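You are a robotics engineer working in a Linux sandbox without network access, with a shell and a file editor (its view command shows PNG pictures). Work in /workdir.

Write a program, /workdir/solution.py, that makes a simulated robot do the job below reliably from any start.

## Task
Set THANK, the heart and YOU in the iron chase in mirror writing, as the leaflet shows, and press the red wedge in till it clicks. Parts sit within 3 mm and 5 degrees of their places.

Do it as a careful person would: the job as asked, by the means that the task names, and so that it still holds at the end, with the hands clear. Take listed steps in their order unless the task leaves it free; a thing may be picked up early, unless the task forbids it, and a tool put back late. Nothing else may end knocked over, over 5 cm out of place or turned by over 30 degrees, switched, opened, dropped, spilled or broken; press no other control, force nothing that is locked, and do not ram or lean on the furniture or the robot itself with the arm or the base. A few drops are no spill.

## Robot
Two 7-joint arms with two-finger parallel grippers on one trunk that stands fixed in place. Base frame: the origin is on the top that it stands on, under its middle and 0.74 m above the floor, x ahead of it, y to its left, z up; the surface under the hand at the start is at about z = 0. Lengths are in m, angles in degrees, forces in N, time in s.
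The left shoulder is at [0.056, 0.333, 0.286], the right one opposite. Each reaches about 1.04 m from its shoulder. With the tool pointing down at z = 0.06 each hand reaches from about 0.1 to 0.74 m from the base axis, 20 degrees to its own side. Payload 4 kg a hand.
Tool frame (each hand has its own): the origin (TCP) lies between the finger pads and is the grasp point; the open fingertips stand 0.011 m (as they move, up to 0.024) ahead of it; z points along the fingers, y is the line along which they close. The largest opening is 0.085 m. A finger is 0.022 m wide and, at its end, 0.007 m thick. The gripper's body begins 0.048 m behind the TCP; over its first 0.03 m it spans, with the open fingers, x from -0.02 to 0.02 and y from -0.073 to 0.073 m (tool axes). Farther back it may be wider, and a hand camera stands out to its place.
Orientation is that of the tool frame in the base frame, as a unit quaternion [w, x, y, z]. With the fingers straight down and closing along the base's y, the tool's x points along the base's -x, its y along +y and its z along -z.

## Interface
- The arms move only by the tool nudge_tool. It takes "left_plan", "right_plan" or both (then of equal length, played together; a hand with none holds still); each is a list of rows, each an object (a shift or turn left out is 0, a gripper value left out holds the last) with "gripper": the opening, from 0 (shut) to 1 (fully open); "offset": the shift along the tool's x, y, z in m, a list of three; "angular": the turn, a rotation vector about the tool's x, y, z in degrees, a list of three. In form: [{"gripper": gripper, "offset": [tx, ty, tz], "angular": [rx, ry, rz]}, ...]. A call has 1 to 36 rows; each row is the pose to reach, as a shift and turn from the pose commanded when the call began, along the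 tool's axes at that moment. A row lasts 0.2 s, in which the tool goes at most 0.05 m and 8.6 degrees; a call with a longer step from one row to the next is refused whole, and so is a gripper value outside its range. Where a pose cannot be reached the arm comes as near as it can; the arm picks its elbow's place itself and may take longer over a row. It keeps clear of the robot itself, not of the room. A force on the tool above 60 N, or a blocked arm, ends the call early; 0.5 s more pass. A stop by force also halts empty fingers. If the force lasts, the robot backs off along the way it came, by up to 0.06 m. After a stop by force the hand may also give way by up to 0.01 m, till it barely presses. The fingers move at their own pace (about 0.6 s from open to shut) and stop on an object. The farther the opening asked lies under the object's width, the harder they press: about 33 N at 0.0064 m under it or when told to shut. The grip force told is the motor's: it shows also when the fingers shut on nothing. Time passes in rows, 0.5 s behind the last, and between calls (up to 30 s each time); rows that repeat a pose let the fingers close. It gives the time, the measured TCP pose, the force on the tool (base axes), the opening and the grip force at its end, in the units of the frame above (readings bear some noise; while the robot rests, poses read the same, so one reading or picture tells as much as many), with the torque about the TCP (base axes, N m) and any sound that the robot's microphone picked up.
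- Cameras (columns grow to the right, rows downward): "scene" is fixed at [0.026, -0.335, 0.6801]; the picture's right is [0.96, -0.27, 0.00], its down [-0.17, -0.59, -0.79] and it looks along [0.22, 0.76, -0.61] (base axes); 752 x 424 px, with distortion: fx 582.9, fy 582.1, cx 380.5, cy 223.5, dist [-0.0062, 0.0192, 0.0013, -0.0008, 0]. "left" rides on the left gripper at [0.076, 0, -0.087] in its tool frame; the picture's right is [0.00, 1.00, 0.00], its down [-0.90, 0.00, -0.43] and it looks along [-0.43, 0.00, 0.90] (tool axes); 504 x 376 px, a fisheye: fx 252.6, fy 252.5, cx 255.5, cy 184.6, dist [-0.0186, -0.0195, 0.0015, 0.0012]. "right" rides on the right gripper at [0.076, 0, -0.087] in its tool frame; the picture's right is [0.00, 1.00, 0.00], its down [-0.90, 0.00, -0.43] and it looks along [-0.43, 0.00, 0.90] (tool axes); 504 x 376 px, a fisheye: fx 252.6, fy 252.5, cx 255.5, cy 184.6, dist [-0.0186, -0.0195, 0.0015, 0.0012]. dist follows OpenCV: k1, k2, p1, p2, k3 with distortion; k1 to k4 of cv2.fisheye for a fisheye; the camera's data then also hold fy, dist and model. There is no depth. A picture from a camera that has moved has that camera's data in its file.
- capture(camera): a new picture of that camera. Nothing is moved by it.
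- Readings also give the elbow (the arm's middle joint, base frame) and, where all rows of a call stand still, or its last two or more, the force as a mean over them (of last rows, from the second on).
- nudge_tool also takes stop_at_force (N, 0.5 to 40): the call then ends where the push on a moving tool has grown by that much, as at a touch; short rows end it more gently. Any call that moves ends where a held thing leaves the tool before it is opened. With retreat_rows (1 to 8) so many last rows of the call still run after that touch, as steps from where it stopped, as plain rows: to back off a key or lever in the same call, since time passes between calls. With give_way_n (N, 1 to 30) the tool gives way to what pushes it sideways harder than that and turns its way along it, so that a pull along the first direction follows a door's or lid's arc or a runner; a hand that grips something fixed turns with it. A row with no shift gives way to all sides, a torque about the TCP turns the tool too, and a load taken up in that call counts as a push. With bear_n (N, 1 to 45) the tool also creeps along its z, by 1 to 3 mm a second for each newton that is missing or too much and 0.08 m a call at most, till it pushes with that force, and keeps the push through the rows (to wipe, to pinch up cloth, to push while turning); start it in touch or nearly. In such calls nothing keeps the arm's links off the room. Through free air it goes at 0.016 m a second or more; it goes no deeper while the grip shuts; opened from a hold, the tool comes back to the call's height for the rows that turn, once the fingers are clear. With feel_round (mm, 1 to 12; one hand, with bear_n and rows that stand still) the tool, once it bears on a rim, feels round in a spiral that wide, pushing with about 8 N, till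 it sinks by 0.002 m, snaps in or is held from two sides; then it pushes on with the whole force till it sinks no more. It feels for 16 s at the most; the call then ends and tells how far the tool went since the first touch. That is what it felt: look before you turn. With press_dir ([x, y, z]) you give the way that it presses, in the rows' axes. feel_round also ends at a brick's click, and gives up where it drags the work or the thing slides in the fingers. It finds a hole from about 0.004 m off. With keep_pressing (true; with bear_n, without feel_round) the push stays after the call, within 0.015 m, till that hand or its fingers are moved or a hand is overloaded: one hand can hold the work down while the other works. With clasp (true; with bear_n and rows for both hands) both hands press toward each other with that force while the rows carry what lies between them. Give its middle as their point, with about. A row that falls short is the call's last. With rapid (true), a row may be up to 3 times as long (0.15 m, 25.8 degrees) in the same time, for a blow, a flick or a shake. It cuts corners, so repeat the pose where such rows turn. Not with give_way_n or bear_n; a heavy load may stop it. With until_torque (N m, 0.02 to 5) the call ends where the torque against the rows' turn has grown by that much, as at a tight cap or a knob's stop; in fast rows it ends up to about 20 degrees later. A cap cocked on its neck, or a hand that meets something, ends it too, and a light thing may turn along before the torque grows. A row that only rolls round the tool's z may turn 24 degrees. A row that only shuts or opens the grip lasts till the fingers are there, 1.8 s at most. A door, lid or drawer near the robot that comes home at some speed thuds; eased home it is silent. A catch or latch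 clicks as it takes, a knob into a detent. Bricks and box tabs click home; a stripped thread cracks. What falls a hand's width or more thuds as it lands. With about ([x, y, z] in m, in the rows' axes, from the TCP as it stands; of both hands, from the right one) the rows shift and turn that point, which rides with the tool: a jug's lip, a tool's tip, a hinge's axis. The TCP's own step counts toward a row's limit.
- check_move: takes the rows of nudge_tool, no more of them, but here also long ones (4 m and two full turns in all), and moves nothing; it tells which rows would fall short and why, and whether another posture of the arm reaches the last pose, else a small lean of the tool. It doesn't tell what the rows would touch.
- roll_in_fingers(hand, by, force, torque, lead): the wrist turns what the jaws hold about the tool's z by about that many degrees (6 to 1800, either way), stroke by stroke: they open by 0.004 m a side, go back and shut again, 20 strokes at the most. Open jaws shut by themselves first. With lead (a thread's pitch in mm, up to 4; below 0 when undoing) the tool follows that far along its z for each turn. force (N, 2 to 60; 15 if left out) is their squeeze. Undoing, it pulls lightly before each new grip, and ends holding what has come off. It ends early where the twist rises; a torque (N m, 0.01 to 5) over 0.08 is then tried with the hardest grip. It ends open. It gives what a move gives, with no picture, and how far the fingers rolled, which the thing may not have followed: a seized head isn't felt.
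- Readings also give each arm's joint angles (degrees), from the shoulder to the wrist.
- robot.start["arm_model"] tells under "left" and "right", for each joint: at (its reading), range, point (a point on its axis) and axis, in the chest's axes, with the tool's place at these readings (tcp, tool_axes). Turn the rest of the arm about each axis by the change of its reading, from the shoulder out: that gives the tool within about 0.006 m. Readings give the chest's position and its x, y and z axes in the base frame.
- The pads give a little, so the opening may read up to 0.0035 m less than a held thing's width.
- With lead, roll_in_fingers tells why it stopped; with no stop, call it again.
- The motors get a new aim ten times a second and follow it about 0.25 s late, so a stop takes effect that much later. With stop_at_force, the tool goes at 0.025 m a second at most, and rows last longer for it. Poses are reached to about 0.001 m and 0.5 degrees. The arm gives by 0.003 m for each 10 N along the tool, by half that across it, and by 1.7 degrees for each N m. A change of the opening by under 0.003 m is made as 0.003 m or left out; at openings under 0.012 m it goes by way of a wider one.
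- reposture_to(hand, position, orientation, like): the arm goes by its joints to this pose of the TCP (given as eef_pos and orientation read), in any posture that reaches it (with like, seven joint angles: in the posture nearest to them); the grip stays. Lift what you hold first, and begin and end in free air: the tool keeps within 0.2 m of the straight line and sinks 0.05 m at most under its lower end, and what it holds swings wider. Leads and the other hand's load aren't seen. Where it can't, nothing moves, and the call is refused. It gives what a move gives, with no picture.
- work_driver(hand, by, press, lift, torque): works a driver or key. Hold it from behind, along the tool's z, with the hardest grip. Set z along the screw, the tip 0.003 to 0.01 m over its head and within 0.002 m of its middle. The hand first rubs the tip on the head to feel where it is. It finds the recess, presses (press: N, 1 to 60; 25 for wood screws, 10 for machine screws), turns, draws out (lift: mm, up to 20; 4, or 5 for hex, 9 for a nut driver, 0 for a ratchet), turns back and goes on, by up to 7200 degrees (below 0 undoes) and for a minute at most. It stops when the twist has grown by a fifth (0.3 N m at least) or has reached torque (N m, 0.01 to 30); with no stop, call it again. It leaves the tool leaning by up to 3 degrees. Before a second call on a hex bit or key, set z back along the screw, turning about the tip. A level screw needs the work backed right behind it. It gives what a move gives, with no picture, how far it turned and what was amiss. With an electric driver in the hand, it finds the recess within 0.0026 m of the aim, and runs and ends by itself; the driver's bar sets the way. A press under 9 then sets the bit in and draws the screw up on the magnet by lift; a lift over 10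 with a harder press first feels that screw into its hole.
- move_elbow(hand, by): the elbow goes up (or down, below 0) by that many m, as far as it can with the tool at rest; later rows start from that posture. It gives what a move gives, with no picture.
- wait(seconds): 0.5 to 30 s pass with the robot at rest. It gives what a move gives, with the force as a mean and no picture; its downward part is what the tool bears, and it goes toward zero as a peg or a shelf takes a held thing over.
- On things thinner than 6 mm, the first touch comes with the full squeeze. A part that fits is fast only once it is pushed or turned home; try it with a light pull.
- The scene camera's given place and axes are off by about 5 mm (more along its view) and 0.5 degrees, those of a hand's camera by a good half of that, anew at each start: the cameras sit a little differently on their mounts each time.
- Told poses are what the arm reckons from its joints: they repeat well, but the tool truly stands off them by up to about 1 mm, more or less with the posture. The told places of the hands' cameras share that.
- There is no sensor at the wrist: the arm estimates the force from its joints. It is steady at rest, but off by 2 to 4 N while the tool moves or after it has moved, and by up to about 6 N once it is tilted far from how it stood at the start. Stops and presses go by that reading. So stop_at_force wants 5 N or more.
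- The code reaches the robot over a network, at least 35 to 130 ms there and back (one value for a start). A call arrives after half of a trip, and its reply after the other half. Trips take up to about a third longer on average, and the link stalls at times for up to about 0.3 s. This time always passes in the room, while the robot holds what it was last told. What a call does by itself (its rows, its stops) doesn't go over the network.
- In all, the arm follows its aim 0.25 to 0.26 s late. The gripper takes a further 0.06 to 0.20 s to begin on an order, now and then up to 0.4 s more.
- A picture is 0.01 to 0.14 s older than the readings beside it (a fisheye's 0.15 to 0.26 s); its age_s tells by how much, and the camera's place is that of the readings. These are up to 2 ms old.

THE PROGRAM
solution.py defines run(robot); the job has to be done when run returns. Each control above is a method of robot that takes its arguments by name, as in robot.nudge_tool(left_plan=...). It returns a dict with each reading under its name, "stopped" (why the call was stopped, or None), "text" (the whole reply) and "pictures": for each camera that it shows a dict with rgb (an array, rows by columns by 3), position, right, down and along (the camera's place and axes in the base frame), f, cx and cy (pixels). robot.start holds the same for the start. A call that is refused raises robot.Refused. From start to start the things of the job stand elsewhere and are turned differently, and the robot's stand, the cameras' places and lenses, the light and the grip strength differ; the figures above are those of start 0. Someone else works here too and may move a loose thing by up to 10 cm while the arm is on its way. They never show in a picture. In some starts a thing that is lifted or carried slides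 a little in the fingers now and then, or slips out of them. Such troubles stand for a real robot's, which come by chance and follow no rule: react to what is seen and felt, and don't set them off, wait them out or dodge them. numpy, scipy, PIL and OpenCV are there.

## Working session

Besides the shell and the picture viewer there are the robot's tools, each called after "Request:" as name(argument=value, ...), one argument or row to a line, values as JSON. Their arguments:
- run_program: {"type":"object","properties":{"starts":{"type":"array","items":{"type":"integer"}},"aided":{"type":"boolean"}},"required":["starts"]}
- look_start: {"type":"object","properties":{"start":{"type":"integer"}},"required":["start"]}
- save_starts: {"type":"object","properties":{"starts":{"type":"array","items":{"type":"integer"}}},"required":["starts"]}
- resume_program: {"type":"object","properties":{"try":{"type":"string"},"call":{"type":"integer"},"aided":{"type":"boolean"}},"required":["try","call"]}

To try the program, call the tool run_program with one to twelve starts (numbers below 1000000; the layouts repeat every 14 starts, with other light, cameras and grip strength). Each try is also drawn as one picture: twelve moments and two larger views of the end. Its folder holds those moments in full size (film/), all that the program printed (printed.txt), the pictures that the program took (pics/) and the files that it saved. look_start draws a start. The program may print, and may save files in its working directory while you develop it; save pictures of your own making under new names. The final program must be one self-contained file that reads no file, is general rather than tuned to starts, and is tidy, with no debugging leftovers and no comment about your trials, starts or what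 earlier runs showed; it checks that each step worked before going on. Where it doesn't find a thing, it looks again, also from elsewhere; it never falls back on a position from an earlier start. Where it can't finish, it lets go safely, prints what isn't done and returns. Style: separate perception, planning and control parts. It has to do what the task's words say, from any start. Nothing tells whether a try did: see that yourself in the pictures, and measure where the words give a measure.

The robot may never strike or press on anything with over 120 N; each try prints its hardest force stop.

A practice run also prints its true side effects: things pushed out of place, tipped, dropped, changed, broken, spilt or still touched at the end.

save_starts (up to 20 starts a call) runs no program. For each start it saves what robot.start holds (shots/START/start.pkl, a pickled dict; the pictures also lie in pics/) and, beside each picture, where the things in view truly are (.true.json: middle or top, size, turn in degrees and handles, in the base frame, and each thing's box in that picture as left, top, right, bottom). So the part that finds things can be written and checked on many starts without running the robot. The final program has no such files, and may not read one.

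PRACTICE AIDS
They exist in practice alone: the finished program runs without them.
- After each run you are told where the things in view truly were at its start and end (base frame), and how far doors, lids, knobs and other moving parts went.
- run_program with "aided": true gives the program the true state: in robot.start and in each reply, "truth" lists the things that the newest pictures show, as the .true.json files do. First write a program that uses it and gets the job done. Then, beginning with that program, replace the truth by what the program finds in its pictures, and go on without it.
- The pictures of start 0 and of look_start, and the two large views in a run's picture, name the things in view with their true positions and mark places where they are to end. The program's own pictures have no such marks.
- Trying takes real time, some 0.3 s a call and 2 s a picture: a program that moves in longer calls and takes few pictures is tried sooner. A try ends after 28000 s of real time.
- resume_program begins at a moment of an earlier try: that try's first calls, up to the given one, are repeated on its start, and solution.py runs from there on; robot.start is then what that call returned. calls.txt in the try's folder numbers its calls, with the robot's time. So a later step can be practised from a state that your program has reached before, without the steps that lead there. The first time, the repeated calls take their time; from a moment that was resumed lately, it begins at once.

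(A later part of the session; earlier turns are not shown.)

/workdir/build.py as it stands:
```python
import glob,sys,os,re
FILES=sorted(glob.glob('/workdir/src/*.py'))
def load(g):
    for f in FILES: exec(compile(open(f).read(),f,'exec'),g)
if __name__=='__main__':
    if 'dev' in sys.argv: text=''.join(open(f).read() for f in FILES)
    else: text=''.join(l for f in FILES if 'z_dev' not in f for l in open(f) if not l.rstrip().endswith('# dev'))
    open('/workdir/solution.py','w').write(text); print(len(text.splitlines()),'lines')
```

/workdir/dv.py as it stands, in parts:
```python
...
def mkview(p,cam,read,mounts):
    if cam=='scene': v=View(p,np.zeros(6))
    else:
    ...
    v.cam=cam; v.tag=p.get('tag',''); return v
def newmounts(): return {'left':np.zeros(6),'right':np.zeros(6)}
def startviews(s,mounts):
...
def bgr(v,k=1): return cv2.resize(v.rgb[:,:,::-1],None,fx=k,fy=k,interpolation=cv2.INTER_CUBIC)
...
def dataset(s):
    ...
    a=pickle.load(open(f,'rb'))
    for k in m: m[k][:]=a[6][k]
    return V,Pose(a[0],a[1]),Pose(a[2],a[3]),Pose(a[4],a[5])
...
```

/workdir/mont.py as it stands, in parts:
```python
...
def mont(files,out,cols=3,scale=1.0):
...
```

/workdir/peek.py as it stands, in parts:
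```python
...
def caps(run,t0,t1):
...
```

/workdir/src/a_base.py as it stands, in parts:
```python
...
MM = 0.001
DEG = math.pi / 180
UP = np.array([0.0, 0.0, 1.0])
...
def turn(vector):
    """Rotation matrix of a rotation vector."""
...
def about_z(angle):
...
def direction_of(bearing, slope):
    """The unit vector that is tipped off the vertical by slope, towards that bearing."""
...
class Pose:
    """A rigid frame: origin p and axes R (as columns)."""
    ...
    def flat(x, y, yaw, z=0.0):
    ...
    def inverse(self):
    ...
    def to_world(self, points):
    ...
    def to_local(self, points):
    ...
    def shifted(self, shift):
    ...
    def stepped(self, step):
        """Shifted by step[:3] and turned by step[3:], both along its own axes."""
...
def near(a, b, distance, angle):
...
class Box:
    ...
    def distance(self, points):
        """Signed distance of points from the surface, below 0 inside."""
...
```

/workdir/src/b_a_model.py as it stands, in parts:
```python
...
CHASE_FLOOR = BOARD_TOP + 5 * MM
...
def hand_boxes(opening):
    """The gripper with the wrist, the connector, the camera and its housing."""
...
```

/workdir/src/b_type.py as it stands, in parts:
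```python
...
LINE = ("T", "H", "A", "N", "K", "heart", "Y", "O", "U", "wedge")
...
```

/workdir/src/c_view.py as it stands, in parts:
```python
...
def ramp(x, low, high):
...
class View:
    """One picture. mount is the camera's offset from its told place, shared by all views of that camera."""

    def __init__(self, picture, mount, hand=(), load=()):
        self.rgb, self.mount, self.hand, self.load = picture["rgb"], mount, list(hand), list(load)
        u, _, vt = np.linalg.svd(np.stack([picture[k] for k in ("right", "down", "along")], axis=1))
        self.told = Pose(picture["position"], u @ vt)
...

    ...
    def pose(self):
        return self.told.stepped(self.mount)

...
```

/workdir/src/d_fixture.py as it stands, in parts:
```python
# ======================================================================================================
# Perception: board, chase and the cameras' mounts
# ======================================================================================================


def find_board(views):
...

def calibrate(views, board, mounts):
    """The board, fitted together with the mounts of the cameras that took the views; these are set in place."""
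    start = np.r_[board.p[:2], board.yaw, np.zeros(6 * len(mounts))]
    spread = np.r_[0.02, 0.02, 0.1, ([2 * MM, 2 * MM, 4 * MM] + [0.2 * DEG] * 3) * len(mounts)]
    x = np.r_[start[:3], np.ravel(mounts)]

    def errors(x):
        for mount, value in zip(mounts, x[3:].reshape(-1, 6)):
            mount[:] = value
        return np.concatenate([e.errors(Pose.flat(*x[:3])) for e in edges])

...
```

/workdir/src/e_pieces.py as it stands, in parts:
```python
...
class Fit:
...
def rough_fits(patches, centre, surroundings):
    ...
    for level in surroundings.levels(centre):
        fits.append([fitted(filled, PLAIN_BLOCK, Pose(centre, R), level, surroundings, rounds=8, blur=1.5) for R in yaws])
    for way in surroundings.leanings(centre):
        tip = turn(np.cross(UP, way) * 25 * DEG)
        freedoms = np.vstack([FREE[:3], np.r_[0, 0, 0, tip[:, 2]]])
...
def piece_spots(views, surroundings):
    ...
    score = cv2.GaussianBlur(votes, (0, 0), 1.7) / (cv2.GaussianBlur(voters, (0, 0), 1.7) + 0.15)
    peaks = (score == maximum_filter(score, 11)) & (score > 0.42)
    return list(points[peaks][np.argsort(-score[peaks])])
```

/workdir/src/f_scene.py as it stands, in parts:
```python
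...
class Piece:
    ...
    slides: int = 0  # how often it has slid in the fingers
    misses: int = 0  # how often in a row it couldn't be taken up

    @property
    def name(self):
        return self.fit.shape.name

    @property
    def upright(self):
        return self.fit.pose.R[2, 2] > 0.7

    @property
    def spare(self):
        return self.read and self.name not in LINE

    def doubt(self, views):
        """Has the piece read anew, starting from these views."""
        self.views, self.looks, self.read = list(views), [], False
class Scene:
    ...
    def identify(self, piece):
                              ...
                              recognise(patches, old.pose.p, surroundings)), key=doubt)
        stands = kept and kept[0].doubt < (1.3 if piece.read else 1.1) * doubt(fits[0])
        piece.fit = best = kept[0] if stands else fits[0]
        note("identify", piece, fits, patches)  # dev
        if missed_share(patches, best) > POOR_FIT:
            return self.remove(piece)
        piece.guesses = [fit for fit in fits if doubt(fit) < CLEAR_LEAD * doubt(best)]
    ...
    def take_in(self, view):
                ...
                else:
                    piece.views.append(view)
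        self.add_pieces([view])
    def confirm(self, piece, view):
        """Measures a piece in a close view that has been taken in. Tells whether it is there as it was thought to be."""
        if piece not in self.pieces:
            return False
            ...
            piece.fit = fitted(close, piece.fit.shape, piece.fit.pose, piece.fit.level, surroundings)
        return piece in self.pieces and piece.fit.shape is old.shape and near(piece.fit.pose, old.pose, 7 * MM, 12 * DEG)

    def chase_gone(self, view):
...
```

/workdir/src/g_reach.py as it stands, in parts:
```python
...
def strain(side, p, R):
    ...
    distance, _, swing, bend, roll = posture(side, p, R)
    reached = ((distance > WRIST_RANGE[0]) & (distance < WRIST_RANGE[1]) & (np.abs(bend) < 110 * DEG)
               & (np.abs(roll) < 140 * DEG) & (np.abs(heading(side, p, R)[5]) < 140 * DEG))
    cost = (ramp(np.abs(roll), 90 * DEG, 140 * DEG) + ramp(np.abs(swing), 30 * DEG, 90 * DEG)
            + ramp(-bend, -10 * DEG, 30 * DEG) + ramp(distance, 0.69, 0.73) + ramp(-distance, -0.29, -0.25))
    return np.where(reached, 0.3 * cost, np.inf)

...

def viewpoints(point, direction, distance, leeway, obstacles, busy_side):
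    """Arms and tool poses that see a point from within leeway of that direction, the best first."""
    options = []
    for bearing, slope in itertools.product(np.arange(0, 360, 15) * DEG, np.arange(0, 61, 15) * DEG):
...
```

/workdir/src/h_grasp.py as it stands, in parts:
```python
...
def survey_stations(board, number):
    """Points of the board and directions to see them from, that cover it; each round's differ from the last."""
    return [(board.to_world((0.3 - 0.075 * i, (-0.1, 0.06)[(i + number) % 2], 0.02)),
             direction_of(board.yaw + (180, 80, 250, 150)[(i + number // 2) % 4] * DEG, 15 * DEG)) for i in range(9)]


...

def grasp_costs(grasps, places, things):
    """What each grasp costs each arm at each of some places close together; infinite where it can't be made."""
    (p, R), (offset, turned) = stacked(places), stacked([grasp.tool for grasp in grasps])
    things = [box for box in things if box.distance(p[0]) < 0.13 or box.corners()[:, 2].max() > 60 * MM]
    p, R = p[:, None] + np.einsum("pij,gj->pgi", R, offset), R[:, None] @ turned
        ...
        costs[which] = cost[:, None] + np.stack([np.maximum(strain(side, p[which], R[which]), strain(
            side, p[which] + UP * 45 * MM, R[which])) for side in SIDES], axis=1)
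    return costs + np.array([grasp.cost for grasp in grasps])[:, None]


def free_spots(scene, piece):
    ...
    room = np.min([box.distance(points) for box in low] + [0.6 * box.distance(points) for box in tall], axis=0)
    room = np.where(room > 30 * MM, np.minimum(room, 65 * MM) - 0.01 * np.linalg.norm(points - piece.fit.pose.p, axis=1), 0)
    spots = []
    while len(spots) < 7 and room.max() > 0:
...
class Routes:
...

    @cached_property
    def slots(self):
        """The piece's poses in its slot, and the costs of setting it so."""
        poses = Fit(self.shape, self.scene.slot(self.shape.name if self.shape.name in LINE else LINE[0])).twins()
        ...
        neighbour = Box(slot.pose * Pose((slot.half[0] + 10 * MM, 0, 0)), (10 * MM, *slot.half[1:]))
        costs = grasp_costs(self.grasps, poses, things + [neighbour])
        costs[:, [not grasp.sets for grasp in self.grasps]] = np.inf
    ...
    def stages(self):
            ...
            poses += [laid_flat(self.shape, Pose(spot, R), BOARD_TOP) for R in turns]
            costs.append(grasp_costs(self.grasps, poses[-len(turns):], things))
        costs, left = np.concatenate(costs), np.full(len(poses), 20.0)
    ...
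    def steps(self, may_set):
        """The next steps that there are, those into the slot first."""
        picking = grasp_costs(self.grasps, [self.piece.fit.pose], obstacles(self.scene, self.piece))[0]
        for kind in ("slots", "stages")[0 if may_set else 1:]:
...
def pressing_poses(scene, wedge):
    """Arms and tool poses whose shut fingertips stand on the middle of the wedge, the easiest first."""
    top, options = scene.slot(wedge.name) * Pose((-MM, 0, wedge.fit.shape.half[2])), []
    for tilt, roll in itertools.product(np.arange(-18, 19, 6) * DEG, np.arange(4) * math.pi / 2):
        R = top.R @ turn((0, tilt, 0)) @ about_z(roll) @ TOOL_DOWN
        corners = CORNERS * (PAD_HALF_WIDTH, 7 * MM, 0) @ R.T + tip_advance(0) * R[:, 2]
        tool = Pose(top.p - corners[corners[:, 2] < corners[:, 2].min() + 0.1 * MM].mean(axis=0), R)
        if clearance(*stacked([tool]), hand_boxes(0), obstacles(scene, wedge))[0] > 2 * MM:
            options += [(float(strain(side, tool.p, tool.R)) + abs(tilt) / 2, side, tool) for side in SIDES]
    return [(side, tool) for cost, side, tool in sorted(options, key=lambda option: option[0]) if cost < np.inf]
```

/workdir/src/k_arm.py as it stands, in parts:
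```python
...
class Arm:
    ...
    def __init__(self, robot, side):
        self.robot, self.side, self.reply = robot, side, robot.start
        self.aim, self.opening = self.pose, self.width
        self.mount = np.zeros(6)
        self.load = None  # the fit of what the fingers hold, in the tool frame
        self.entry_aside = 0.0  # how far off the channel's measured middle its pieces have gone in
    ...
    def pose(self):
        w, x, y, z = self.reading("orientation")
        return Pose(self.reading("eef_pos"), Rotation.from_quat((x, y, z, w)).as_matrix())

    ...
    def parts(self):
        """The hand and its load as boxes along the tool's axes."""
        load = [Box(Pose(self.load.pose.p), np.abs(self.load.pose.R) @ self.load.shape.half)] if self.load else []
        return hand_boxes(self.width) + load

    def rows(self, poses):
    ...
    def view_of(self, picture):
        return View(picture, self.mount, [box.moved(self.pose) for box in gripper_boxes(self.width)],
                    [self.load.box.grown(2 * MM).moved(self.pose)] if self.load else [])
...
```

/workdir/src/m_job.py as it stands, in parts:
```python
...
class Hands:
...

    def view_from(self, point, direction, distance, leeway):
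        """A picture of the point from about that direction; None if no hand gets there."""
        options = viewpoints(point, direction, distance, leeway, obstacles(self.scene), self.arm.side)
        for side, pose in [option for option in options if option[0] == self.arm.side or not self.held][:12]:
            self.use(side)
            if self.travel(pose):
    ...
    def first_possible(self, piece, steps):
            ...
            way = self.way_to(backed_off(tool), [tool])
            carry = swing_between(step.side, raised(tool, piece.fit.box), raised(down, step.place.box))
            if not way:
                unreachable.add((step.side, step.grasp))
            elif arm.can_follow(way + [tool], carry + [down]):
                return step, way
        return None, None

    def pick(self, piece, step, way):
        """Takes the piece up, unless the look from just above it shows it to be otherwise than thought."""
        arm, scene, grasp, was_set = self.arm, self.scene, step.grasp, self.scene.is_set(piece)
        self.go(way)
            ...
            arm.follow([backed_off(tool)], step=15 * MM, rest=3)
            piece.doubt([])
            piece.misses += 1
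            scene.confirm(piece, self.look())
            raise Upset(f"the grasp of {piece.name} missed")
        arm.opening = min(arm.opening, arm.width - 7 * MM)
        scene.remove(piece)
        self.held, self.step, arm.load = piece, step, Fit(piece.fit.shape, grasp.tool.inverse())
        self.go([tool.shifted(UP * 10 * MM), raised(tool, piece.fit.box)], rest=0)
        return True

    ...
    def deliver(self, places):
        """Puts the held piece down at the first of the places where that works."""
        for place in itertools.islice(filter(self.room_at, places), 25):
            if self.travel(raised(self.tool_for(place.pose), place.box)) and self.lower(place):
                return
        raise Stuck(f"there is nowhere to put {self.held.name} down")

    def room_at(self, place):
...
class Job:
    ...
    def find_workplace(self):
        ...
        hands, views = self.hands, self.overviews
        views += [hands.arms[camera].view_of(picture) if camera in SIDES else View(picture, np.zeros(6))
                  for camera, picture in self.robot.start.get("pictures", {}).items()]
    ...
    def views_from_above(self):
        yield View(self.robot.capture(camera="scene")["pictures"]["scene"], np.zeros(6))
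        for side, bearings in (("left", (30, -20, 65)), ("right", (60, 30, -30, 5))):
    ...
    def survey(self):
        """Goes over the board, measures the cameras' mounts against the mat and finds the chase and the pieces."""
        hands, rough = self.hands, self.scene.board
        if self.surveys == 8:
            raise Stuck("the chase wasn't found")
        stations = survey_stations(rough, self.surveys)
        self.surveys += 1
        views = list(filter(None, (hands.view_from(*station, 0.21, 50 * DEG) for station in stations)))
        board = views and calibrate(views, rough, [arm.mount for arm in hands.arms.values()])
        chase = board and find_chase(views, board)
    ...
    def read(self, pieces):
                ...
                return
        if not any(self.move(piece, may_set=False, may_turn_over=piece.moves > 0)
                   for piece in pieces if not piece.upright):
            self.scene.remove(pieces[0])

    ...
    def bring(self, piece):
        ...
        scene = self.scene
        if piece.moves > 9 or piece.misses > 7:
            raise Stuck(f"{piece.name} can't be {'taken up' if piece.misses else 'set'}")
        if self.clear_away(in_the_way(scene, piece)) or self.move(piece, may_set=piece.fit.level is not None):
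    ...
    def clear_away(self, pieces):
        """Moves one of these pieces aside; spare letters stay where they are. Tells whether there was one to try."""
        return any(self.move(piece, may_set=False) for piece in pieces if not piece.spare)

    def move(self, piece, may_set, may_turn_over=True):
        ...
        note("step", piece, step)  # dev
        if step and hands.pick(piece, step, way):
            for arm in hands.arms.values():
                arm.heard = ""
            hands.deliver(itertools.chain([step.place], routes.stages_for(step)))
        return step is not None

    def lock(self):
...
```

```bash
cd /workdir && cp -r src src_013 && python3 - <<'EOF'
import re
def sub(f, a, b, n=1):
    s = open(f).read()
    assert s.count(a) >= 1, (f, a)
    if n == 1: assert s.count(a) == 1, (f, a, s.count(a))
    open(f, 'w').write(s.replace(a, b))

# --- calibration with an offset for each arm
sub('src/c_view.py', '''    """One picture. mount is the camera's offset from its told place, shared by all views of that camera."""

    def __init__(self, picture, mount, hand=(), load=()):
        self.rgb, self.mount, self.hand, self.load = picture["rgb"], mount, list(hand), list(load)
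''', '''    """One picture. bias tells how its camera stands off the told place and is shared by all views of that camera:
    a shift and a turn on the mount, and a shift of the whole hand."""

    def __init__(self, picture, bias=np.zeros(9), hand=(), load=()):
        self.rgb, self.bias, self.hand, self.load = picture["rgb"], bias, list(hand), list(load)
''')
sub('src/c_view.py', 'return self.told.stepped(self.mount)', 'return self.told.stepped(self.bias[:6]).shifted(self.bias[6:])')
sub('src/d_fixture.py', '''def calibrate(views, board, mounts):
    """The board, fitted together with the mounts of the cameras that took the views; these are set in place."""
    start = np.r_[board.p[:2], board.yaw, np.zeros(6 * len(mounts))]
    spread = np.r_[0.02, 0.02, 0.1, ([2 * MM, 2 * MM, 4 * MM] + [0.2 * DEG] * 3) * len(mounts)]
    x = np.r_[start[:3], np.ravel(mounts)]

    def errors(x):
        for mount, value in zip(mounts, x[3:].reshape(-1, 6)):
            mount[:] = value
''', '''def calibrate(views, board, biases):
    """The board, fitted together with the biases of the cameras that took the views; these are set in place."""
    start = np.r_[board.p[:2], board.yaw, np.zeros(np.size(biases))]
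    spread = np.r_[0.02, 0.02, 0.1, np.tile(BIAS_SPREAD, len(biases))]
    x = np.r_[start[:3], np.ravel(biases)]

    def errors(x):
        for bias, value in zip(biases, np.split(x[3:], len(biases))):
            bias[:] = value
''')
sub('src/d_fixture.py', '''# Perception: board, chase and the cameras' mounts
# ======================================================================================================

''', '''# Perception: board, chase and the cameras' true places
# ======================================================================================================

BIAS_SPREAD = np.r_[np.array([1, 1, 2]) * MM, np.full(3, 0.12 * DEG), np.full(3, 0.25 * MM)]

''')
sub('src/k_arm.py', '''        self.aim, self.opening = self.pose, self.width
        self.mount = np.zeros(6)
''', '''        self.bias = np.zeros(9)  # see View
        self.aim, self.opening = self.pose, self.width
''')
sub('src/k_arm.py', 'return Pose(self.reading("eef_pos"), Rotation.from_quat((x, y, z, w)).as_matrix())',
    'return Pose(self.reading("eef_pos"), Rotation.from_quat((x, y, z, w)).as_matrix()).shifted(self.bias[6:])')
sub('src/k_arm.py', 'View(picture, self.mount,', 'View(picture, self.bias,')
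sub('src/m_job.py', 'View(picture, np.zeros(6))', 'View(picture)')
sub('src/m_job.py', 'View(self.robot.capture(camera="scene")["pictures"]["scene"], np.zeros(6))', 'View(self.robot.capture(camera="scene")["pictures"]["scene"])')
sub('src/m_job.py', '[arm.mount for arm', '[arm.bias for arm')
sub('dv.py', "View(p,np.zeros(6))", "View(p)")
sub('dv.py', "{'left':np.zeros(6),'right':np.zeros(6)}", "{'left':np.zeros(9),'right':np.zeros(9)}")
sub('dv.py', "for k in m: m[k][:]=a[6][k]", "for k in m: m[k][:len(a[6][k])]=a[6][k]")
EOF
cat peek.py; cat t3.py | head -60
```

```text
# peek.py run t0 t1 x y z [half_mm] : crops of the captures round a point
from dv import *
def caps(run,t0,t1):
    out=[]; last=None
    start,log=pickle.load(open(f'/workdir/runs/{run}/log.pkl','rb')); last=dict(start)
    for n,k,r in log:
        if 'left_eef_pos' in r: last=r
        if n=='capture' and t0<=r.get('clock',last['clock'])<=t1:
            v=mkview(r['pictures'][k['camera']],k['camera'],last,newmounts()); v.t=r.get('clock',last['clock']); out.append(v)
    return out
def crop(v,p,half=0.035,n=200):
    along=unit(p-v.pose.p); right=unit(np.cross(v.pose.R[:,1],along)); R=np.stack([right,np.cross(along,right),along],1)
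    im=v.sample(v.rgb,v.project(ground_grid(Pose(p,R),(half,half),2*half/n)))[:,:,::-1]; im=np.uint8(255*(im/255.)**0.7).copy()
    cv2.putText(im,f"{v.t:.0f} b{math.atan2(-along[1],-along[0])/DEG:.0f} s{math.acos(-along[2])/DEG:.0f} d{np.linalg.norm(p-v.pose.p)*1e3:.0f}",(2,12),0,0.42,(0,255,255),1); return im
if __name__=='__main__':
    ims=[]
    for spec in sys.argv[1:]:
        a=spec.split(','); p=np.array(list(map(float,a[3:6])))*MM
        ims+=[crop(v,p,float(a[6])*MM if len(a)>6 else 0.035) for v in caps(a[0],float(a[1]),float(a[2])) if v.shows(p[None],-0.01)[0]]
    mont(ims,'v/peek.png',6)
from dv import *
A=pickle.load(open('v/checks013.pkl','rb'))
im=np.full((2,600,1100,3),255,np.uint8)
for pas in (0,1):
  for side,rows,bad,why,l,r in A:
    for i,(p,R) in enumerate(rows):
        w=p-WRIST_TO_TCP*R[:,2]; b=i in bad
        if b!=pas: continue
        col=(0,160,0) if not b else (0,0,255) if 'body' in why else (255,0,0)
        cv2.circle(im[SIDES.index(side)],(int(800-w[1]*1000),int(520-w[0]*800)),1+b,col,-1)
for k in (0,1):
    for y in range(-300,900,100): cv2.line(im[k],(800-y,0),(800-y,600),(200,200,200)); cv2.putText(im[k],str(y),(800-y,595),0,0.4,(0,0,0))
    for x in range(-100,700,100): cv2.line(im[k],(0,int(520-x*.8)),(1100,int(520-x*.8)),(200,200,200)); cv2.putText(im[k],str(x),(0,int(520-x*.8)),0,0.4,(0,0,0))
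cv2.imwrite('v/t.png',cv2.resize(np.vstack(im),None,fx=0.8,fy=0.8,interpolation=cv2.INTER_AREA))
```

```bash
cd /workdir && export OMP_NUM_THREADS=1 OPENBLAS_NUM_THREADS=1 && cat > cal.py <<'EOF'
# cal.py run tsurvey : calibration from the survey against that from all views
from dv import *
def views_of(run):
    start,log=pickle.load(open(f'/workdir/runs/{run}/log.pkl','rb')); last=dict(start); m=newmounts()
    S=[mkview(p,c,start,m) for c,p in start['pictures'].items()]; out=[]
    for n,k,r in log:
        if 'left_eef_pos' in r: last=r
        if n=='capture' and k['camera']!='scene':
            v=mkview(r['pictures'][k['camera']],k['camera'],last,m); v.t=r.get('clock',last['clock']); out.append(v)
    return S,out,m
def show(m): return ' | '.join(f"{k} {mm(b[:3])} {np.round(b[3:6]/DEG,2).tolist()} {mm(b[6:])}" for k,b in m.items())
def residual(v,board):
    """how far off (mm, base axes) a point ahead of the fingers is seen in this view"""
    b0=v.bias; v.bias=b0.copy(); E=board_edges(v,board,3)
    if sum(len(e.points) for e in E)<120: v.bias=b0; return None
    P=v.tool.to_world((0,0,0.06)); before=v.pose
    def errors(x): v.bias[:6]=x; return np.concatenate([e.errors(board) for e in E])
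    v.bias[:6]=solve(errors,b0[:6].copy(),b0[:6].copy(),np.r_[[3*MM]*3,[0.3*DEG]*3],0.5)
    d=v.pose.to_world(before.to_local(P))-P; v.bias=b0
    return d
if __name__=='__main__':
    run=sys.argv[1]; S,V,m=views_of(run); ts=float(open(f'runs/{run}/log.txt').readline().split()[0])
    SV=[v for v in V if v.t<=ts]; print(run,'survey',''.join(v.cam[0] for v in SV),'all',len(V))
    b=calibrate(SV,find_board(S),list(m.values())); print(mm(b.p),show(m))
    W=V[len(SV):][:40]
    for side in SIDES:
        D=np.array([d for d in (residual(v,b) for v in W if v.cam==side) if d is not None])
        if len(D): print(side,len(D),'mean',mm(D.mean(0),2),'sd',mm(D.std(0),2))
    b=calibrate(SV+W,b,list(m.values())); print(mm(b.p),show(m))
    for side in SIDES:
        D=np.array([d for d in (residual(v,b) for v in W if v.cam==side) if d is not None])
        if len(D): print(side,len(D),'mean',mm(D.mean(0),2),'sd',mm(D.std(0),2))
EOF
for s in 30 33 31; do python3 cal.py 013_start$s; done
```

```text
013_start30 survey rrrrrrrll all 70
[275.5, 300.4, 0.0] left [-1.8, 1.4, -7.9] [-0.09, 0.18, -0.26] [-0.1, 0.3, 0.1] | right [-0.4, 1.8, -0.1] [-0.15, 0.13, 0.01] [0.1, -0.3, -0.0]
left 10 mean [0.16, 0.61, 0.08] sd [0.66, 0.63, 0.24]
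right 30 mean [-0.14, -0.11, -0.16] sd [0.14, 0.16, 0.22]
[275.3, 300.2, 0.0] left [-2.9, 1.3, -6.9] [-0.1, 0.3, -0.33] [0.1, 0.5, 1.1] | right [-0.7, 1.6, 0.3] [-0.2, 0.17, 0.01] [-0.1, -0.5, 0.2]
left 10 mean [-0.14, -0.05, -0.09] sd [0.27, 0.15, 0.14]
right 30 mean [-0.04, -0.05, -0.03] sd [0.13, 0.15, 0.22]
013_start33 survey rrrrrlll all 100
[275.4, 300.0, 0.0] left [1.3, -0.9, -7.3] [0.05, -0.06, -0.06] [0.2, 0.5, 0.1] | right [1.0, 0.8, -5.5] [-0.11, 0.06, 0.05] [-0.2, -0.5, -0.0]
left 13 mean [-0.11, -0.5, 0.27] sd [0.16, 0.28, 0.19]
right 25 mean [-0.01, -0.0, -0.01] sd [0.12, 0.19, 0.17]
[275.5, 300.2, 0.0] left [1.5, -0.7, -7.1] [0.15, -0.1, -0.07] [0.2, 0.3, 0.4] | right [0.9, 0.6, -5.4] [-0.13, 0.08, 0.06] [-0.2, -0.3, 0.2]
left 13 mean [0.0, -0.1, 0.17] sd [0.17, 0.26, 0.21]
right 25 mean [-0.01, -0.01, 0.02] sd [0.11, 0.18, 0.17]
013_start31 survey rrrrrrrl all 218
[276.1, 301.4, 0.0] left [0.5, 0.3, -4.9] [0.0, 0.01, -0.04] [0.0, -0.0, 0.1] | right [0.5, -0.5, -0.8] [-0.07, 0.06, 0.07] [-0.0, 0.0, -0.1]
left 19 mean [0.27, 0.92, 0.55] sd [0.75, 1.03, 0.35]
right 17 mean [0.01, 0.2, 0.11] sd [0.15, 0.16, 0.13]
[275.9, 300.8, 0.0] left [0.4, 1.6, -3.9] [0.08, 0.07, -0.1] [0.2, 0.5, 0.6] | right [0.4, -0.6, -0.8] [-0.11, 0.09, 0.04] [-0.2, -0.5, -0.0]
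left 18 mean [0.07, 0.12, -0.04] sd [0.12, 0.17, 0.3]
right 17 mean [0.03, 0.08, 0.04] sd [0.14, 0.14, 0.14]
```

```bash
cd /workdir && cat > ed.py <<'EOF'
def sub(f, a, b, n=1):
    f = '/workdir/src/' + f
    s = open(f).read()
    assert s.count(a) == n, (f, a, s.count(a))
    open(f, 'w').write(s.replace(a, b))
EOF
python3 - <<'EOF'
from ed import sub
# --- survey with both arms
sub('h_grasp.py', '''    """Points of the board and directions to see them from, that cover it; each round's differ from the last."""
    return [(board.to_world((0.3 - 0.075 * i, (-0.1, 0.06)[(i + number) % 2], 0.02)),
             direction_of(board.yaw + (180, 80, 250, 150)[(i + number // 2) % 4] * DEG, 15 * DEG)) for i in range(9)]
''', '''    """Points that cover the board from right to left, and directions to see them from, which change by number."""
    return [(board.to_world((0.3 - 0.075 * i, (-0.1, 0.06)[(i + number) % 2], 0.02)),
             direction_of(board.yaw + (180, 80, 250, 150)[(i + number // 2) % 4] * DEG, (15, 15, 30)[i % 3] * DEG))
            for i in range(9)]
''')
sub('g_reach.py', '''def viewpoints(point, direction, distance, leeway, obstacles, busy_side):
    """Arms and tool poses that see a point from within leeway of that direction, the best first."""
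''', '''def viewpoints(point, direction, distance, leeway, obstacles, sides):
    """Arms and tool poses that see a point from within leeway of that direction, the best first.
    The first of the sides is preferred."""
''')
sub('g_reach.py', '''for side in SIDES
               for (misfit, pose), cost in zip(options, blocked + strain(side, p, R) + 0.8 * (side != busy_side))]''',
'''for rank, side in enumerate(sides)
               for (misfit, pose), cost in zip(options, blocked + strain(side, p, R) + 0.8 * rank)]''')
sub('m_job.py', '''    def view_from(self, point, direction, distance, leeway):
        """A picture of the point from about that direction; None if no hand gets there."""
        options = viewpoints(point, direction, distance, leeway, obstacles(self.scene), self.arm.side)
        for side, pose in [option for option in options if option[0] == self.arm.side or not self.held][:12]:
''', '''    def view_from(self, point, direction, distance, leeway, sides=None):
        """A picture of the point from about that direction; None if no hand gets there."""
        sides = sides or sorted(SIDES, key=lambda side: side != self.arm.side)
        for side, pose in viewpoints(point, direction, distance, leeway, obstacles(self.scene), sides)[:12]:
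''')
sub('m_job.py', '''        """Goes over the board, measures the cameras' mounts against the mat and finds the chase and the pieces."""
        hands, rough = self.hands, self.scene.board
        if self.surveys == 8:
            raise Stuck("the chase wasn't found")
        stations = survey_stations(rough, self.surveys)
        self.surveys += 1
        views = list(filter(None, (hands.view_from(*station, 0.21, 50 * DEG) for station in stations)))
''', '''        """Goes over the board with both cameras, checks them against the mat and finds the chase and the pieces."""
        hands, rough = self.hands, self.scene.board
        if self.surveys == 8:
            raise Stuck("the chase wasn't found")
        stations = survey_stations(rough, self.surveys)
        self.surveys += 1
        views = [view for side, share in (("left", stations[:2:-1]), ("right", stations[:6])) for station in share
                 if (view := hands.view_from(*station, 0.21, 50 * DEG, [side]))]
''')
# --- the other arm's shoulder
sub('g_reach.py', '''    reached = ((distance > WRIST_RANGE[0]) & (distance < WRIST_RANGE[1]) & (np.abs(bend) < 110 * DEG)
               & (np.abs(roll) < 140 * DEG) & (np.abs(heading(side, p, R)[5]) < 140 * DEG))
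    cost = (ramp(np.abs(roll), 90 * DEG, 140 * DEG) + ramp(np.abs(swing), 30 * DEG, 90 * DEG)
            + ramp(-bend, -10 * DEG, 30 * DEG) + ramp(distance, 0.69, 0.73) + ramp(-distance, -0.29, -0.25))
''', '''    off_other = np.linalg.norm((p - WRIST_TO_TCP * R[..., 2] - SHOULDERS[side] * (1, -1, 1))[..., :2], axis=-1)
    reached = ((distance > WRIST_RANGE[0]) & (distance < WRIST_RANGE[1]) & (np.abs(bend) < 110 * DEG)
               & (np.abs(roll) < 140 * DEG) & (np.abs(heading(side, p, R)[5]) < 140 * DEG) & (off_other > 0.1))
    cost = (ramp(np.abs(roll), 90 * DEG, 140 * DEG) + ramp(np.abs(swing), 30 * DEG, 90 * DEG)
            + ramp(-bend, -10 * DEG, 30 * DEG) + ramp(distance, 0.69, 0.73) + ramp(-distance, -0.29, -0.25)
            + 2 * ramp(-off_other, -0.17, -0.11))
''')
sub('h_grasp.py', 'box.distance(p[0]) < 0.13 or', 'box.distance(p[0]) < 0.21 or')
# --- pressing
sub('h_grasp.py', '''    """Arms and tool poses whose shut fingertips stand on the middle of the wedge, the easiest first."""
    top, options = scene.slot(wedge.name) * Pose((-MM, 0, wedge.fit.shape.half[2])), []
    for tilt, roll in itertools.product(np.arange(-18, 19, 6) * DEG, np.arange(4) * math.pi / 2):
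        R = top.R @ turn((0, tilt, 0)) @ about_z(roll) @ TOOL_DOWN
''', '''    """Arms and tool poses whose shut fingertips stand on the middle of the wedge, the easiest first.
    The tool leans only so that both fingers bear alike."""
    top, options = scene.slot(wedge.name) * Pose((-MM, 0, wedge.fit.shape.half[2])), []
    for tilt, roll in itertools.product(np.arange(-24, 25, 3) * DEG, np.arange(0, 360, 30) * DEG):
        R = top.R @ about_z(roll) @ turn((0, tilt, 0)) @ TOOL_DOWN
''')
sub('h_grasp.py', '+ abs(tilt) / 2, side, tool)', '+ abs(tilt), side, tool)')
EOF
python3 --version; cat > t.py <<'EOF'
from dv import *
for y0 in (0.3,0.2):
    b=Pose.flat(0.276,y0,-math.pi/2); ch=Pose.flat(0.256,y0,-math.pi/2); l=Pose.flat(0.43,y0,0)
    sc=Scene(b,l,ch); sc.pieces=[Piece(Fit(SHAPES[n],sc.slot(n),level=CHASE_FLOOR),[],True) for n in LINE]
    for side,t in pressing_poses(sc,sc.pieces[-1])[:8]: print(y0,side,mm(t.p),np.round(t.R[:,2],2),np.round(t.R[:,1],2),float(strain(side,t.p,t.R)))
    sc=Scene(b,l)
    for number in (0,1):
      st=survey_stations(b,number)
      for side,share in (("left",st[:2:-1]),("right",st[:6])):
        for s in share:
            o=viewpoints(*s,0.21,50*DEG,obstacles(sc),[side])
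            print(number,side,mm(s[0],0),len(o),o and (mm(o[0][1].p,0),np.round(o[0][1].R[:,2],2),round(o[0][1].yaw/DEG)))
EOF
python3 t.py
```

```text
Python 3.13.15
0.3 right [256.0, 403.4, 59.7] [ 0.    0.26 -0.97] [ 1. -0.  0.] 0.0
0.3 left [251.5, 399.0, 59.7] [-0.26  0.   -0.97] [ 0. -1.  0.] 0.0037241810525383296
0.3 right [256.0, 404.8, 59.5] [ 0.    0.21 -0.98] [ 1. -0.  0.] 0.09480728103116695
0.3 right [256.0, 402.1, 59.9] [ 0.    0.31 -0.95] [ 1. -0.  0.] 0.0
0.3 left [252.9, 399.0, 59.9] [-0.31  0.   -0.95] [ 0. -1.  0.] 0.0
0.3 left [250.2, 399.0, 59.5] [-0.21  0.   -0.98] [ 0. -1.  0.] 0.11638862520840625
0.3 right [258.9, 404.0, 59.5] [ 0.1   0.18 -0.98] [ 0.87 -0.5   0.  ] 0.11719527809718319
0.3 left [253.3, 400.5, 59.9] [-0.27  0.15 -0.95] [-0.5  -0.87  0.  ] 0.03499432094747208
0 left [176.0, 600.0, 20.0] 54 ([176.0, 609.0, 138.0], array([-0.  , -0.26, -0.97]), 90)
0 left [336.0, 525.0, 20.0] 67 ([325.0, 506.0, 136.0], array([ 0.,  0., -1.]), 60)
0 left [176.0, 450.0, 20.0] 18 ([148.0, 478.0, 131.0], array([ 0.35, -0.35, -0.87]), 135)
0 left [336.0, 375.0, 20.0] 54 ([345.0, 373.0, 138.0], array([-0.25,  0.07, -0.97]), -15)
0 left [176.0, 300.0, 20.0] 7 ([196.0, 334.0, 131.0], array([-0.25, -0.43, -0.87]), 60)
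0 left [336.0, 225.0, 20.0] 60 ([325.0, 206.0, 136.0], array([ 0.,  0., -1.]), 60)
0 right [176.0, 0.0, 20.0] 64 ([176.0, -22.0, 136.0], array([ 0.,  0., -1.]), 90)
0 right [336.0, 75.0, 20.0] 71 ([315.0, 81.0, 136.0], array([ 0.,  0., -1.]), -15)
0 right [176.0, 150.0, 20.0] 55 ([167.0, 152.0, 138.0], array([ 0.25, -0.07, -0.97]), 165)
0 right [336.0, 225.0, 20.0] 56 ([325.0, 206.0, 136.0], array([ 0.,  0., -1.]), 60)
0 right [176.0, 300.0, 20.0] 15 ([176.0, 249.0, 126.0], array([ 0.  ,  0.26, -0.97]), 90)
0 right [336.0, 375.0, 20.0] 13 ([364.0, 347.0, 131.0], array([-0.35,  0.35, -0.87]), -45)
1 left [336.0, 600.0, 20.0] 61 ([336.0, 609.0, 138.0], array([-0.  , -0.26, -0.97]), 90)
1 left [176.0, 525.0, 20.0] 51 ([181.0, 533.0, 138.0], array([-0.13, -0.22, -0.97]), 60)
1 left [336.0, 450.0, 20.0] 57 ([355.0, 439.0, 136.0], array([ 0.,  0., -1.]), 150)
1 left [176.0, 375.0, 20.0] 18 ([214.0, 365.0, 131.0], array([-0.48,  0.13, -0.87]), -15)
1 left [336.0, 300.0, 20.0] 56 ([336.0, 278.0, 136.0], array([ 0.,  0., -1.]), 90)
1 left [176.0, 225.0, 20.0] 17 ([204.0, 253.0, 131.0], array([-0.35, -0.35, -0.87]), 45)
1 right [336.0, 0.0, 20.0] 70 ([336.0, -22.0, 136.0], array([ 0.,  0., -1.]), 90)
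1 right [176.0, 75.0, 20.0] 70 ([155.0, 81.0, 136.0], array([ 0.,  0., -1.]), -15)
1 right [336.0, 150.0, 20.0] 57 ([327.0, 152.0, 138.0], array([ 0.25, -0.07, -0.97]), 165)
1 right [176.0, 225.0, 20.0] 47 ([165.0, 206.0, 136.0], array([ 0.,  0., -1.]), 60)
1 right [336.0, 300.0, 20.0] 36 ([336.0, 278.0, 136.0], array([ 0.,  0., -1.]), 90)
1 right [176.0, 375.0, 20.0] 13 ([184.0, 370.0, 138.0], array([-0.22,  0.13, -0.97]), -30)
0.2 right [256.0, 299.0, 57.7] [ 0.  0. -1.] [ 0. -1.  0.] 0.0
0.2 right [265.7, 299.0, 58.2] [ 0.05  0.   -1.  ] [ 0. -1.  0.] 0.0
0.2 right [264.4, 303.8, 58.2] [ 0.05  0.03 -1.  ] [ 0.5  -0.87  0.  ] 0.0
0.2 right [260.9, 307.4, 58.2] [ 0.03  0.05 -1.  ] [ 0.87 -0.5   0.  ] 0.0
0.2 right [256.0, 308.7, 58.2] [ 0.    0.05 -1.  ] [ 1. -0.  0.] 0.0
0.2 right [251.1, 307.4, 58.2] [-0.03  0.05 -1.  ] [0.87 0.5  0.  ] 0.0
0.2 right [247.6, 303.8, 58.2] [-0.05  0.03 -1.  ] [0.5  0.87 0.  ] 0.0
0.2 right [246.3, 299.0, 58.2] [-0.05  0.   -1.  ] [ 0. -1.  0.] 0.0
0 left [176.0, 500.0, 20.0] 33 ([176.0, 509.0, 138.0], array([-0.  , -0.26, -0.97]), 90)
0 left [336.0, 425.0, 20.0] 62 ([325.0, 406.0, 136.0], array([ 0.,  0., -1.]), 60)
0 left [176.0, 350.0, 20.0] 3 ([176.0, 389.0, 131.0], array([-0.  , -0.5 , -0.87]), 90)
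0 left [336.0, 275.0, 20.0] 55 ([345.0, 273.0, 138.0], array([-0.25,  0.07, -0.97]), -15)
0 left [176.0, 200.0, 20.0] 15 ([204.0, 228.0, 131.0], array([-0.35, -0.35, -0.87]), 45)
0 left [336.0, 125.0, 20.0] 64 ([325.0, 106.0, 136.0], array([ 0.,  0., -1.]), 60)
0 right [176.0, -100.0, 20.0] 54 ([176.0, -122.0, 136.0], array([ 0.,  0., -1.]), 90)
0 right [336.0, -25.0, 20.0] 72 ([315.0, -19.0, 136.0], array([ 0.,  0., -1.]), -15)
0 right [176.0, 50.0, 20.0] 54 ([167.0, 52.0, 138.0], array([ 0.25, -0.07, -0.97]), 165)
0 right [336.0, 125.0, 20.0] 63 ([325.0, 106.0, 136.0], array([ 0.,  0., -1.]), 60)
0 right [176.0, 200.0, 20.0] 52 ([176.0, 178.0, 136.0], array([ 0.,  0., -1.]), 90)
0 right [336.0, 275.0, 20.0] 42 ([345.0, 273.0, 138.0], array([-0.25,  0.07, -0.97]), -15)
1 left [336.0, 500.0, 20.0] 57 ([336.0, 509.0, 138.0], array([-0.  , -0.26, -0.97]), 90)
1 left [176.0, 425.0, 20.0] 22 ([181.0, 433.0, 138.0], array([-0.13, -0.22, -0.97]), 60)
1 left [336.0, 350.0, 20.0] 51 ([351.0, 335.0, 136.0], array([ 0.,  0., -1.]), 135)
1 left [176.0, 275.0, 20.0] 21 ([185.0, 273.0, 138.0], array([-0.25,  0.07, -0.97]), -15)
1 left [336.0, 200.0, 20.0] 57 ([336.0, 178.0, 136.0], array([ 0.,  0., -1.]), 90)
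1 left [176.0, 125.0, 20.0] 46 ([165.0, 106.0, 136.0], array([ 0.,  0., -1.]), 60)
1 right [336.0, -100.0, 20.0] 72 ([336.0, -122.0, 136.0], array([ 0.,  0., -1.]), 90)
1 right [176.0, -25.0, 20.0] 63 ([155.0, -19.0, 136.0], array([ 0.,  0., -1.]), -15)
1 right [336.0, 50.0, 20.0] 59 ([327.0, 52.0, 138.0], array([ 0.25, -0.07, -0.97]), 165)
1 right [176.0, 125.0, 20.0] 63 ([165.0, 106.0, 136.0], array([ 0.,  0., -1.]), 60)
1 right [336.0, 200.0, 20.0] 60 ([336.0, 178.0, 136.0], array([ 0.,  0., -1.]), 90)
1 right [176.0, 275.0, 20.0] 29 ([185.0, 273.0, 138.0], array([-0.25,  0.07, -0.97]), -15)
```

```bash
cd /workdir && export OMP_NUM_THREADS=1 && python3 - <<'EOF'
from peek import *
V=caps('013_start37',0,20)[:2]+caps('013_start37',128,141)
mont([bgr(v) for v in V],'v/t.png',2)
EOF
```

```text
(no output)
```

View /workdir/v/t.png

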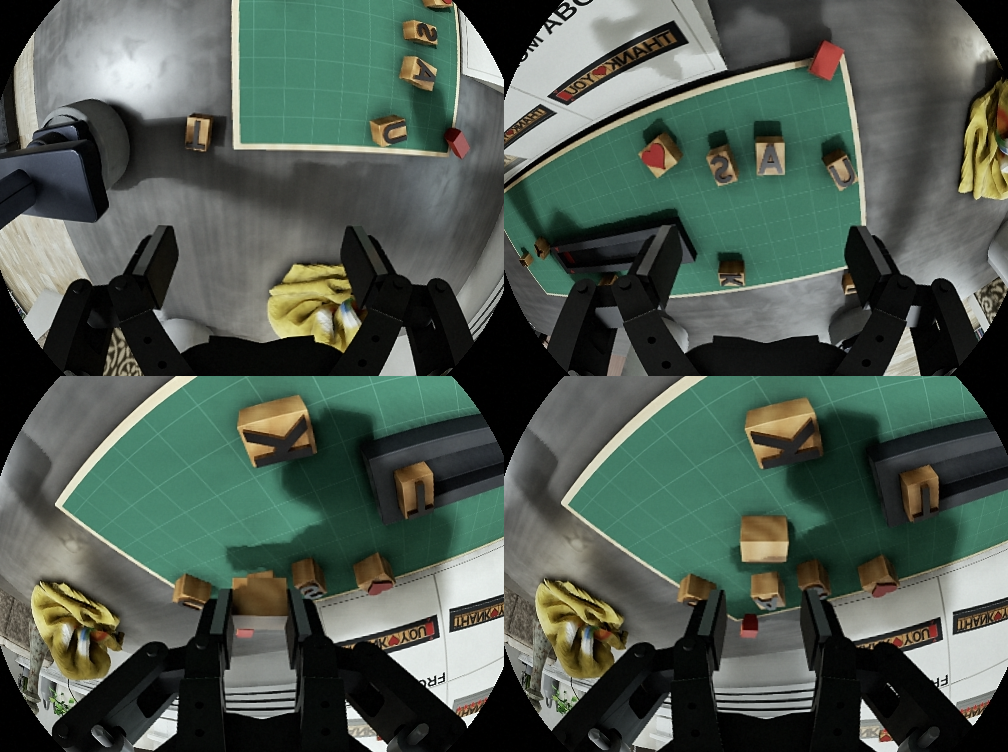

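```bash
cd /workdir && python3 - <<'EOF'
from ed import sub
sub('e_pieces.py', '''    peaks = (score == maximum_filter(score, 11)) & (score > 0.42)
''', '''    peaks = (score == maximum_filter(score, 11, mode="constant", cval=1)) & (score > 0.42)
''')
sub('e_pieces.py', '''        fits.append([fitted(filled, PLAIN_BLOCK, Pose(centre, R), level, surroundings, rounds=8, blur=1.5) for R in yaws])
''', '''        fits.append([fitted(filled, PLAIN_BLOCK, Pose(centre, R), level, surroundings, rounds=8, blur=1.5)
                     for R in yaws])
''')
sub('f_scene.py', '''    misses: int = 0  # how often in a row it couldn't be taken up
''', '''    misses: int = 0  # how often in a row it couldn't be taken up
    failures: list = field(default_factory=list)  # tool poses at which it couldn't be taken up or put down
''')
sub('f_scene.py', '''    def doubt(self, views):
''', '''    @property
    def facing_known(self):
        return all(fit.pose.R[:, 2] @ self.fit.pose.R[:, 2] > 0.7 for fit in self.guesses)

    def keep(self, view):
        """Adds a view, and drops all but the nearest few."""
        self.views = sorted(self.views + [view], key=lambda view: np.linalg.norm(view.pose.p - self.fit.pose.p))[:6]

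    def doubt(self, views):
''')
sub('f_scene.py', 'piece.views.append(view)', 'piece.keep(view)')
sub('f_scene.py', 'stands = kept and kept[0].doubt <', 'stands = kept and doubt(kept[0]) <')
sub('f_scene.py', '''        if missed_share(patches, best) > POOR_FIT:
''', '''        if missed_share(patches, best) > POOR_FIT or np.linalg.norm(best.pose.p - old.pose.p) > 30 * MM:
''')
sub('f_scene.py', '''        """Measures a piece in a close view that has been taken in. Tells whether it is there as it was thought to be."""
''', '''        """Measures a piece in a close view that has been taken in. Tells whether it is as it was thought to be."""
''')
sub('f_scene.py', '''        return piece in self.pieces and piece.fit.shape is old.shape and near(piece.fit.pose, old.pose, 7 * MM, 12 * DEG)
''', '''        same = piece.fit.shape is old.shape and near(piece.fit.pose, old.pose, 7 * MM, 12 * DEG)
        return same and piece in self.pieces
''')

sub('h_grasp.py', '''def grasp_costs(grasps, places, things):
    """What each grasp costs each arm at each of some places close together; infinite where it can't be made."""
''', '''def laden_parts(opening, load):
    """The hand and its load, if it has one, as boxes along the tool's axes."""
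    return hand_boxes(opening) + ([Box(Pose(load.pose.p), np.abs(load.pose.R) @ load.shape.half)] if load else [])


def grasp_costs(grasps, places, things, failures):
    """What each grasp costs each arm at each of some places close together; infinite where it can't be made."""
''')
sub('h_grasp.py', '''            side, p[which] + UP * 45 * MM, R[which])) for side in SIDES], axis=1)
''', '''            side, p[which] + UP * 45 * MM, R[which])) for side in SIDES], axis=1)
    for tool in failures:
        costs[(np.linalg.norm(p - tool.p, axis=-1) < 8 * MM) & (np.linalg.norm(R - tool.R, axis=(-2, -1)) < 0.25)] += 1
''')
sub('h_grasp.py', 'grasp_costs(self.grasps, poses, things + [neighbour])', 'self.costs(poses, things + [neighbour])')
sub('h_grasp.py', 'grasp_costs(self.grasps, poses[-len(turns):], things)', 'self.costs(poses[-len(turns):], things)')
sub('h_grasp.py', 'grasp_costs(self.grasps, [self.piece.fit.pose], obstacles', 'self.costs([self.piece.fit.pose], obstacles')
sub('h_grasp.py', '''    @cached_property
    def slots(self):
''', '''    def costs(self, poses, things):
        return grasp_costs(self.grasps, poses, things, self.piece.failures)

    @cached_property
    def slots(self):
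''')
sub('h_grasp.py', '''    room = np.where(room > 30 * MM, np.minimum(room, 65 * MM) - 0.01 * np.linalg.norm(points - piece.fit.pose.p, axis=1), 0)
''', '''    away = np.linalg.norm(points - piece.fit.pose.p, axis=1)
    room = np.where(room > 30 * MM, np.minimum(room, 65 * MM) - 0.01 * away, 0)
''')
sub('k_arm.py', '''        """The hand and its load as boxes along the tool's axes."""
        load = [Box(Pose(self.load.pose.p), np.abs(self.load.pose.R) @ self.load.shape.half)] if self.load else []
        return hand_boxes(self.width) + load
''', '''        return laden_parts(self.width, self.load)
''')

sub('m_job.py', '''            carry = swing_between(step.side, raised(tool, piece.fit.box), raised(down, step.place.box))
            if not way:
                unreachable.add((step.side, step.grasp))
            elif arm.can_follow(way + [tool], carry + [down]):
                return step, way
''', '''            parts = laden_parts(step.grasp.width, Fit(piece.fit.shape, step.grasp.tool.inverse()))
            carries = clear_ways(step.side, raised(tool, piece.fit.box), raised(down, step.place.box), parts,
                                 obstacles(self.scene, piece))
            if not way:
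                unreachable.add((step.side, step.grasp))
            elif any(arm.can_follow(way + [tool], carry + [down]) for carry in itertools.islice(carries, 2)):
                return step, way
''')
sub('m_job.py', '''        """Takes the piece up, unless the look from just above it shows it to be otherwise than thought."""
''', '''        """Takes the piece up, unless a look from just above it shows it otherwise than thought. Tells if it's held."""
''')
sub('m_job.py', '''            piece.doubt([])
            piece.misses += 1
            scene.confirm(piece, self.look())
            raise Upset(f"the grasp of {piece.name} missed")
''', '''            print(f"The grasp of {piece.name} missed.")
            piece.doubt([])
            scene.confirm(piece, self.look())
            return False
''')
sub('m_job.py', '''        for place in itertools.islice(filter(self.room_at, places), 25):
            if self.travel(raised(self.tool_for(place.pose), place.box)) and self.lower(place):
                return
        raise Stuck(f"there is nowhere to put {self.held.name} down")
''', '''        if not any(map(self.put, itertools.islice(filter(self.room_at, places), 25))):
            raise Stuck(f"there is nowhere to put {self.held.name} down")

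    def put(self, place):
        return self.room_at(place) and self.travel(raised(self.tool_for(place.pose), place.box)) and self.lower(place)
''')
sub('m_job.py', '''        if not any(self.move(piece, may_set=False, may_turn_over=piece.moves > 0)
''', '''        if not any(self.move(piece, may_set=False, may_turn_over=piece.facing_known or piece.moves > 0)
''')
sub('m_job.py', '''        if piece.moves > 9 or piece.misses > 7:
''', '''        if piece.given_up:
''')
sub('m_job.py', '''                   for piece in pieces if not piece.upright):
''', '''                   for piece in pieces if not piece.upright and not piece.given_up):
''')
sub('m_job.py', '''for piece in pieces if not piece.spare)''', '''for piece in pieces if not piece.spare and not piece.given_up)''')
sub('f_scene.py', '''    @property
    def facing_known(self):
''', '''    @property
    def given_up(self):
        return self.moves > 9 or self.misses > 9

    @property
    def facing_known(self):
''')
sub('m_job.py', '''        if step and hands.pick(piece, step, way):
            for arm in hands.arms.values():
                arm.heard = ""
            hands.deliver(itertools.chain([step.place], routes.stages_for(step)))
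        return step is not None
''', '''        if step is None:
            return False
        tool, slides = piece.fit.pose * step.grasp.tool, piece.slides
        if not hands.pick(piece, step, way):
            piece.failures += [tool] * (piece.misses > 0)
            piece.misses += 1
        elif not hands.put(step.place):
            piece.failures += [step.place.pose * step.grasp.tool] * (piece.slides == slides)
            hands.deliver(routes.stages_for(step))
        return True
''')
sub('m_job.py', '''        scene.remove(piece)
        self.held, self.step, arm.load''', '''        scene.remove(piece)
        for each in self.arms.values():
            each.heard = ""
        self.held, self.step, arm.load''')
EOF
python3 build.py && python3 lint.py; python3 build.py dev
```

```text
1982 lines
undefined set()
unused ['run']
unknown attrs set()
long []
2052 lines
```

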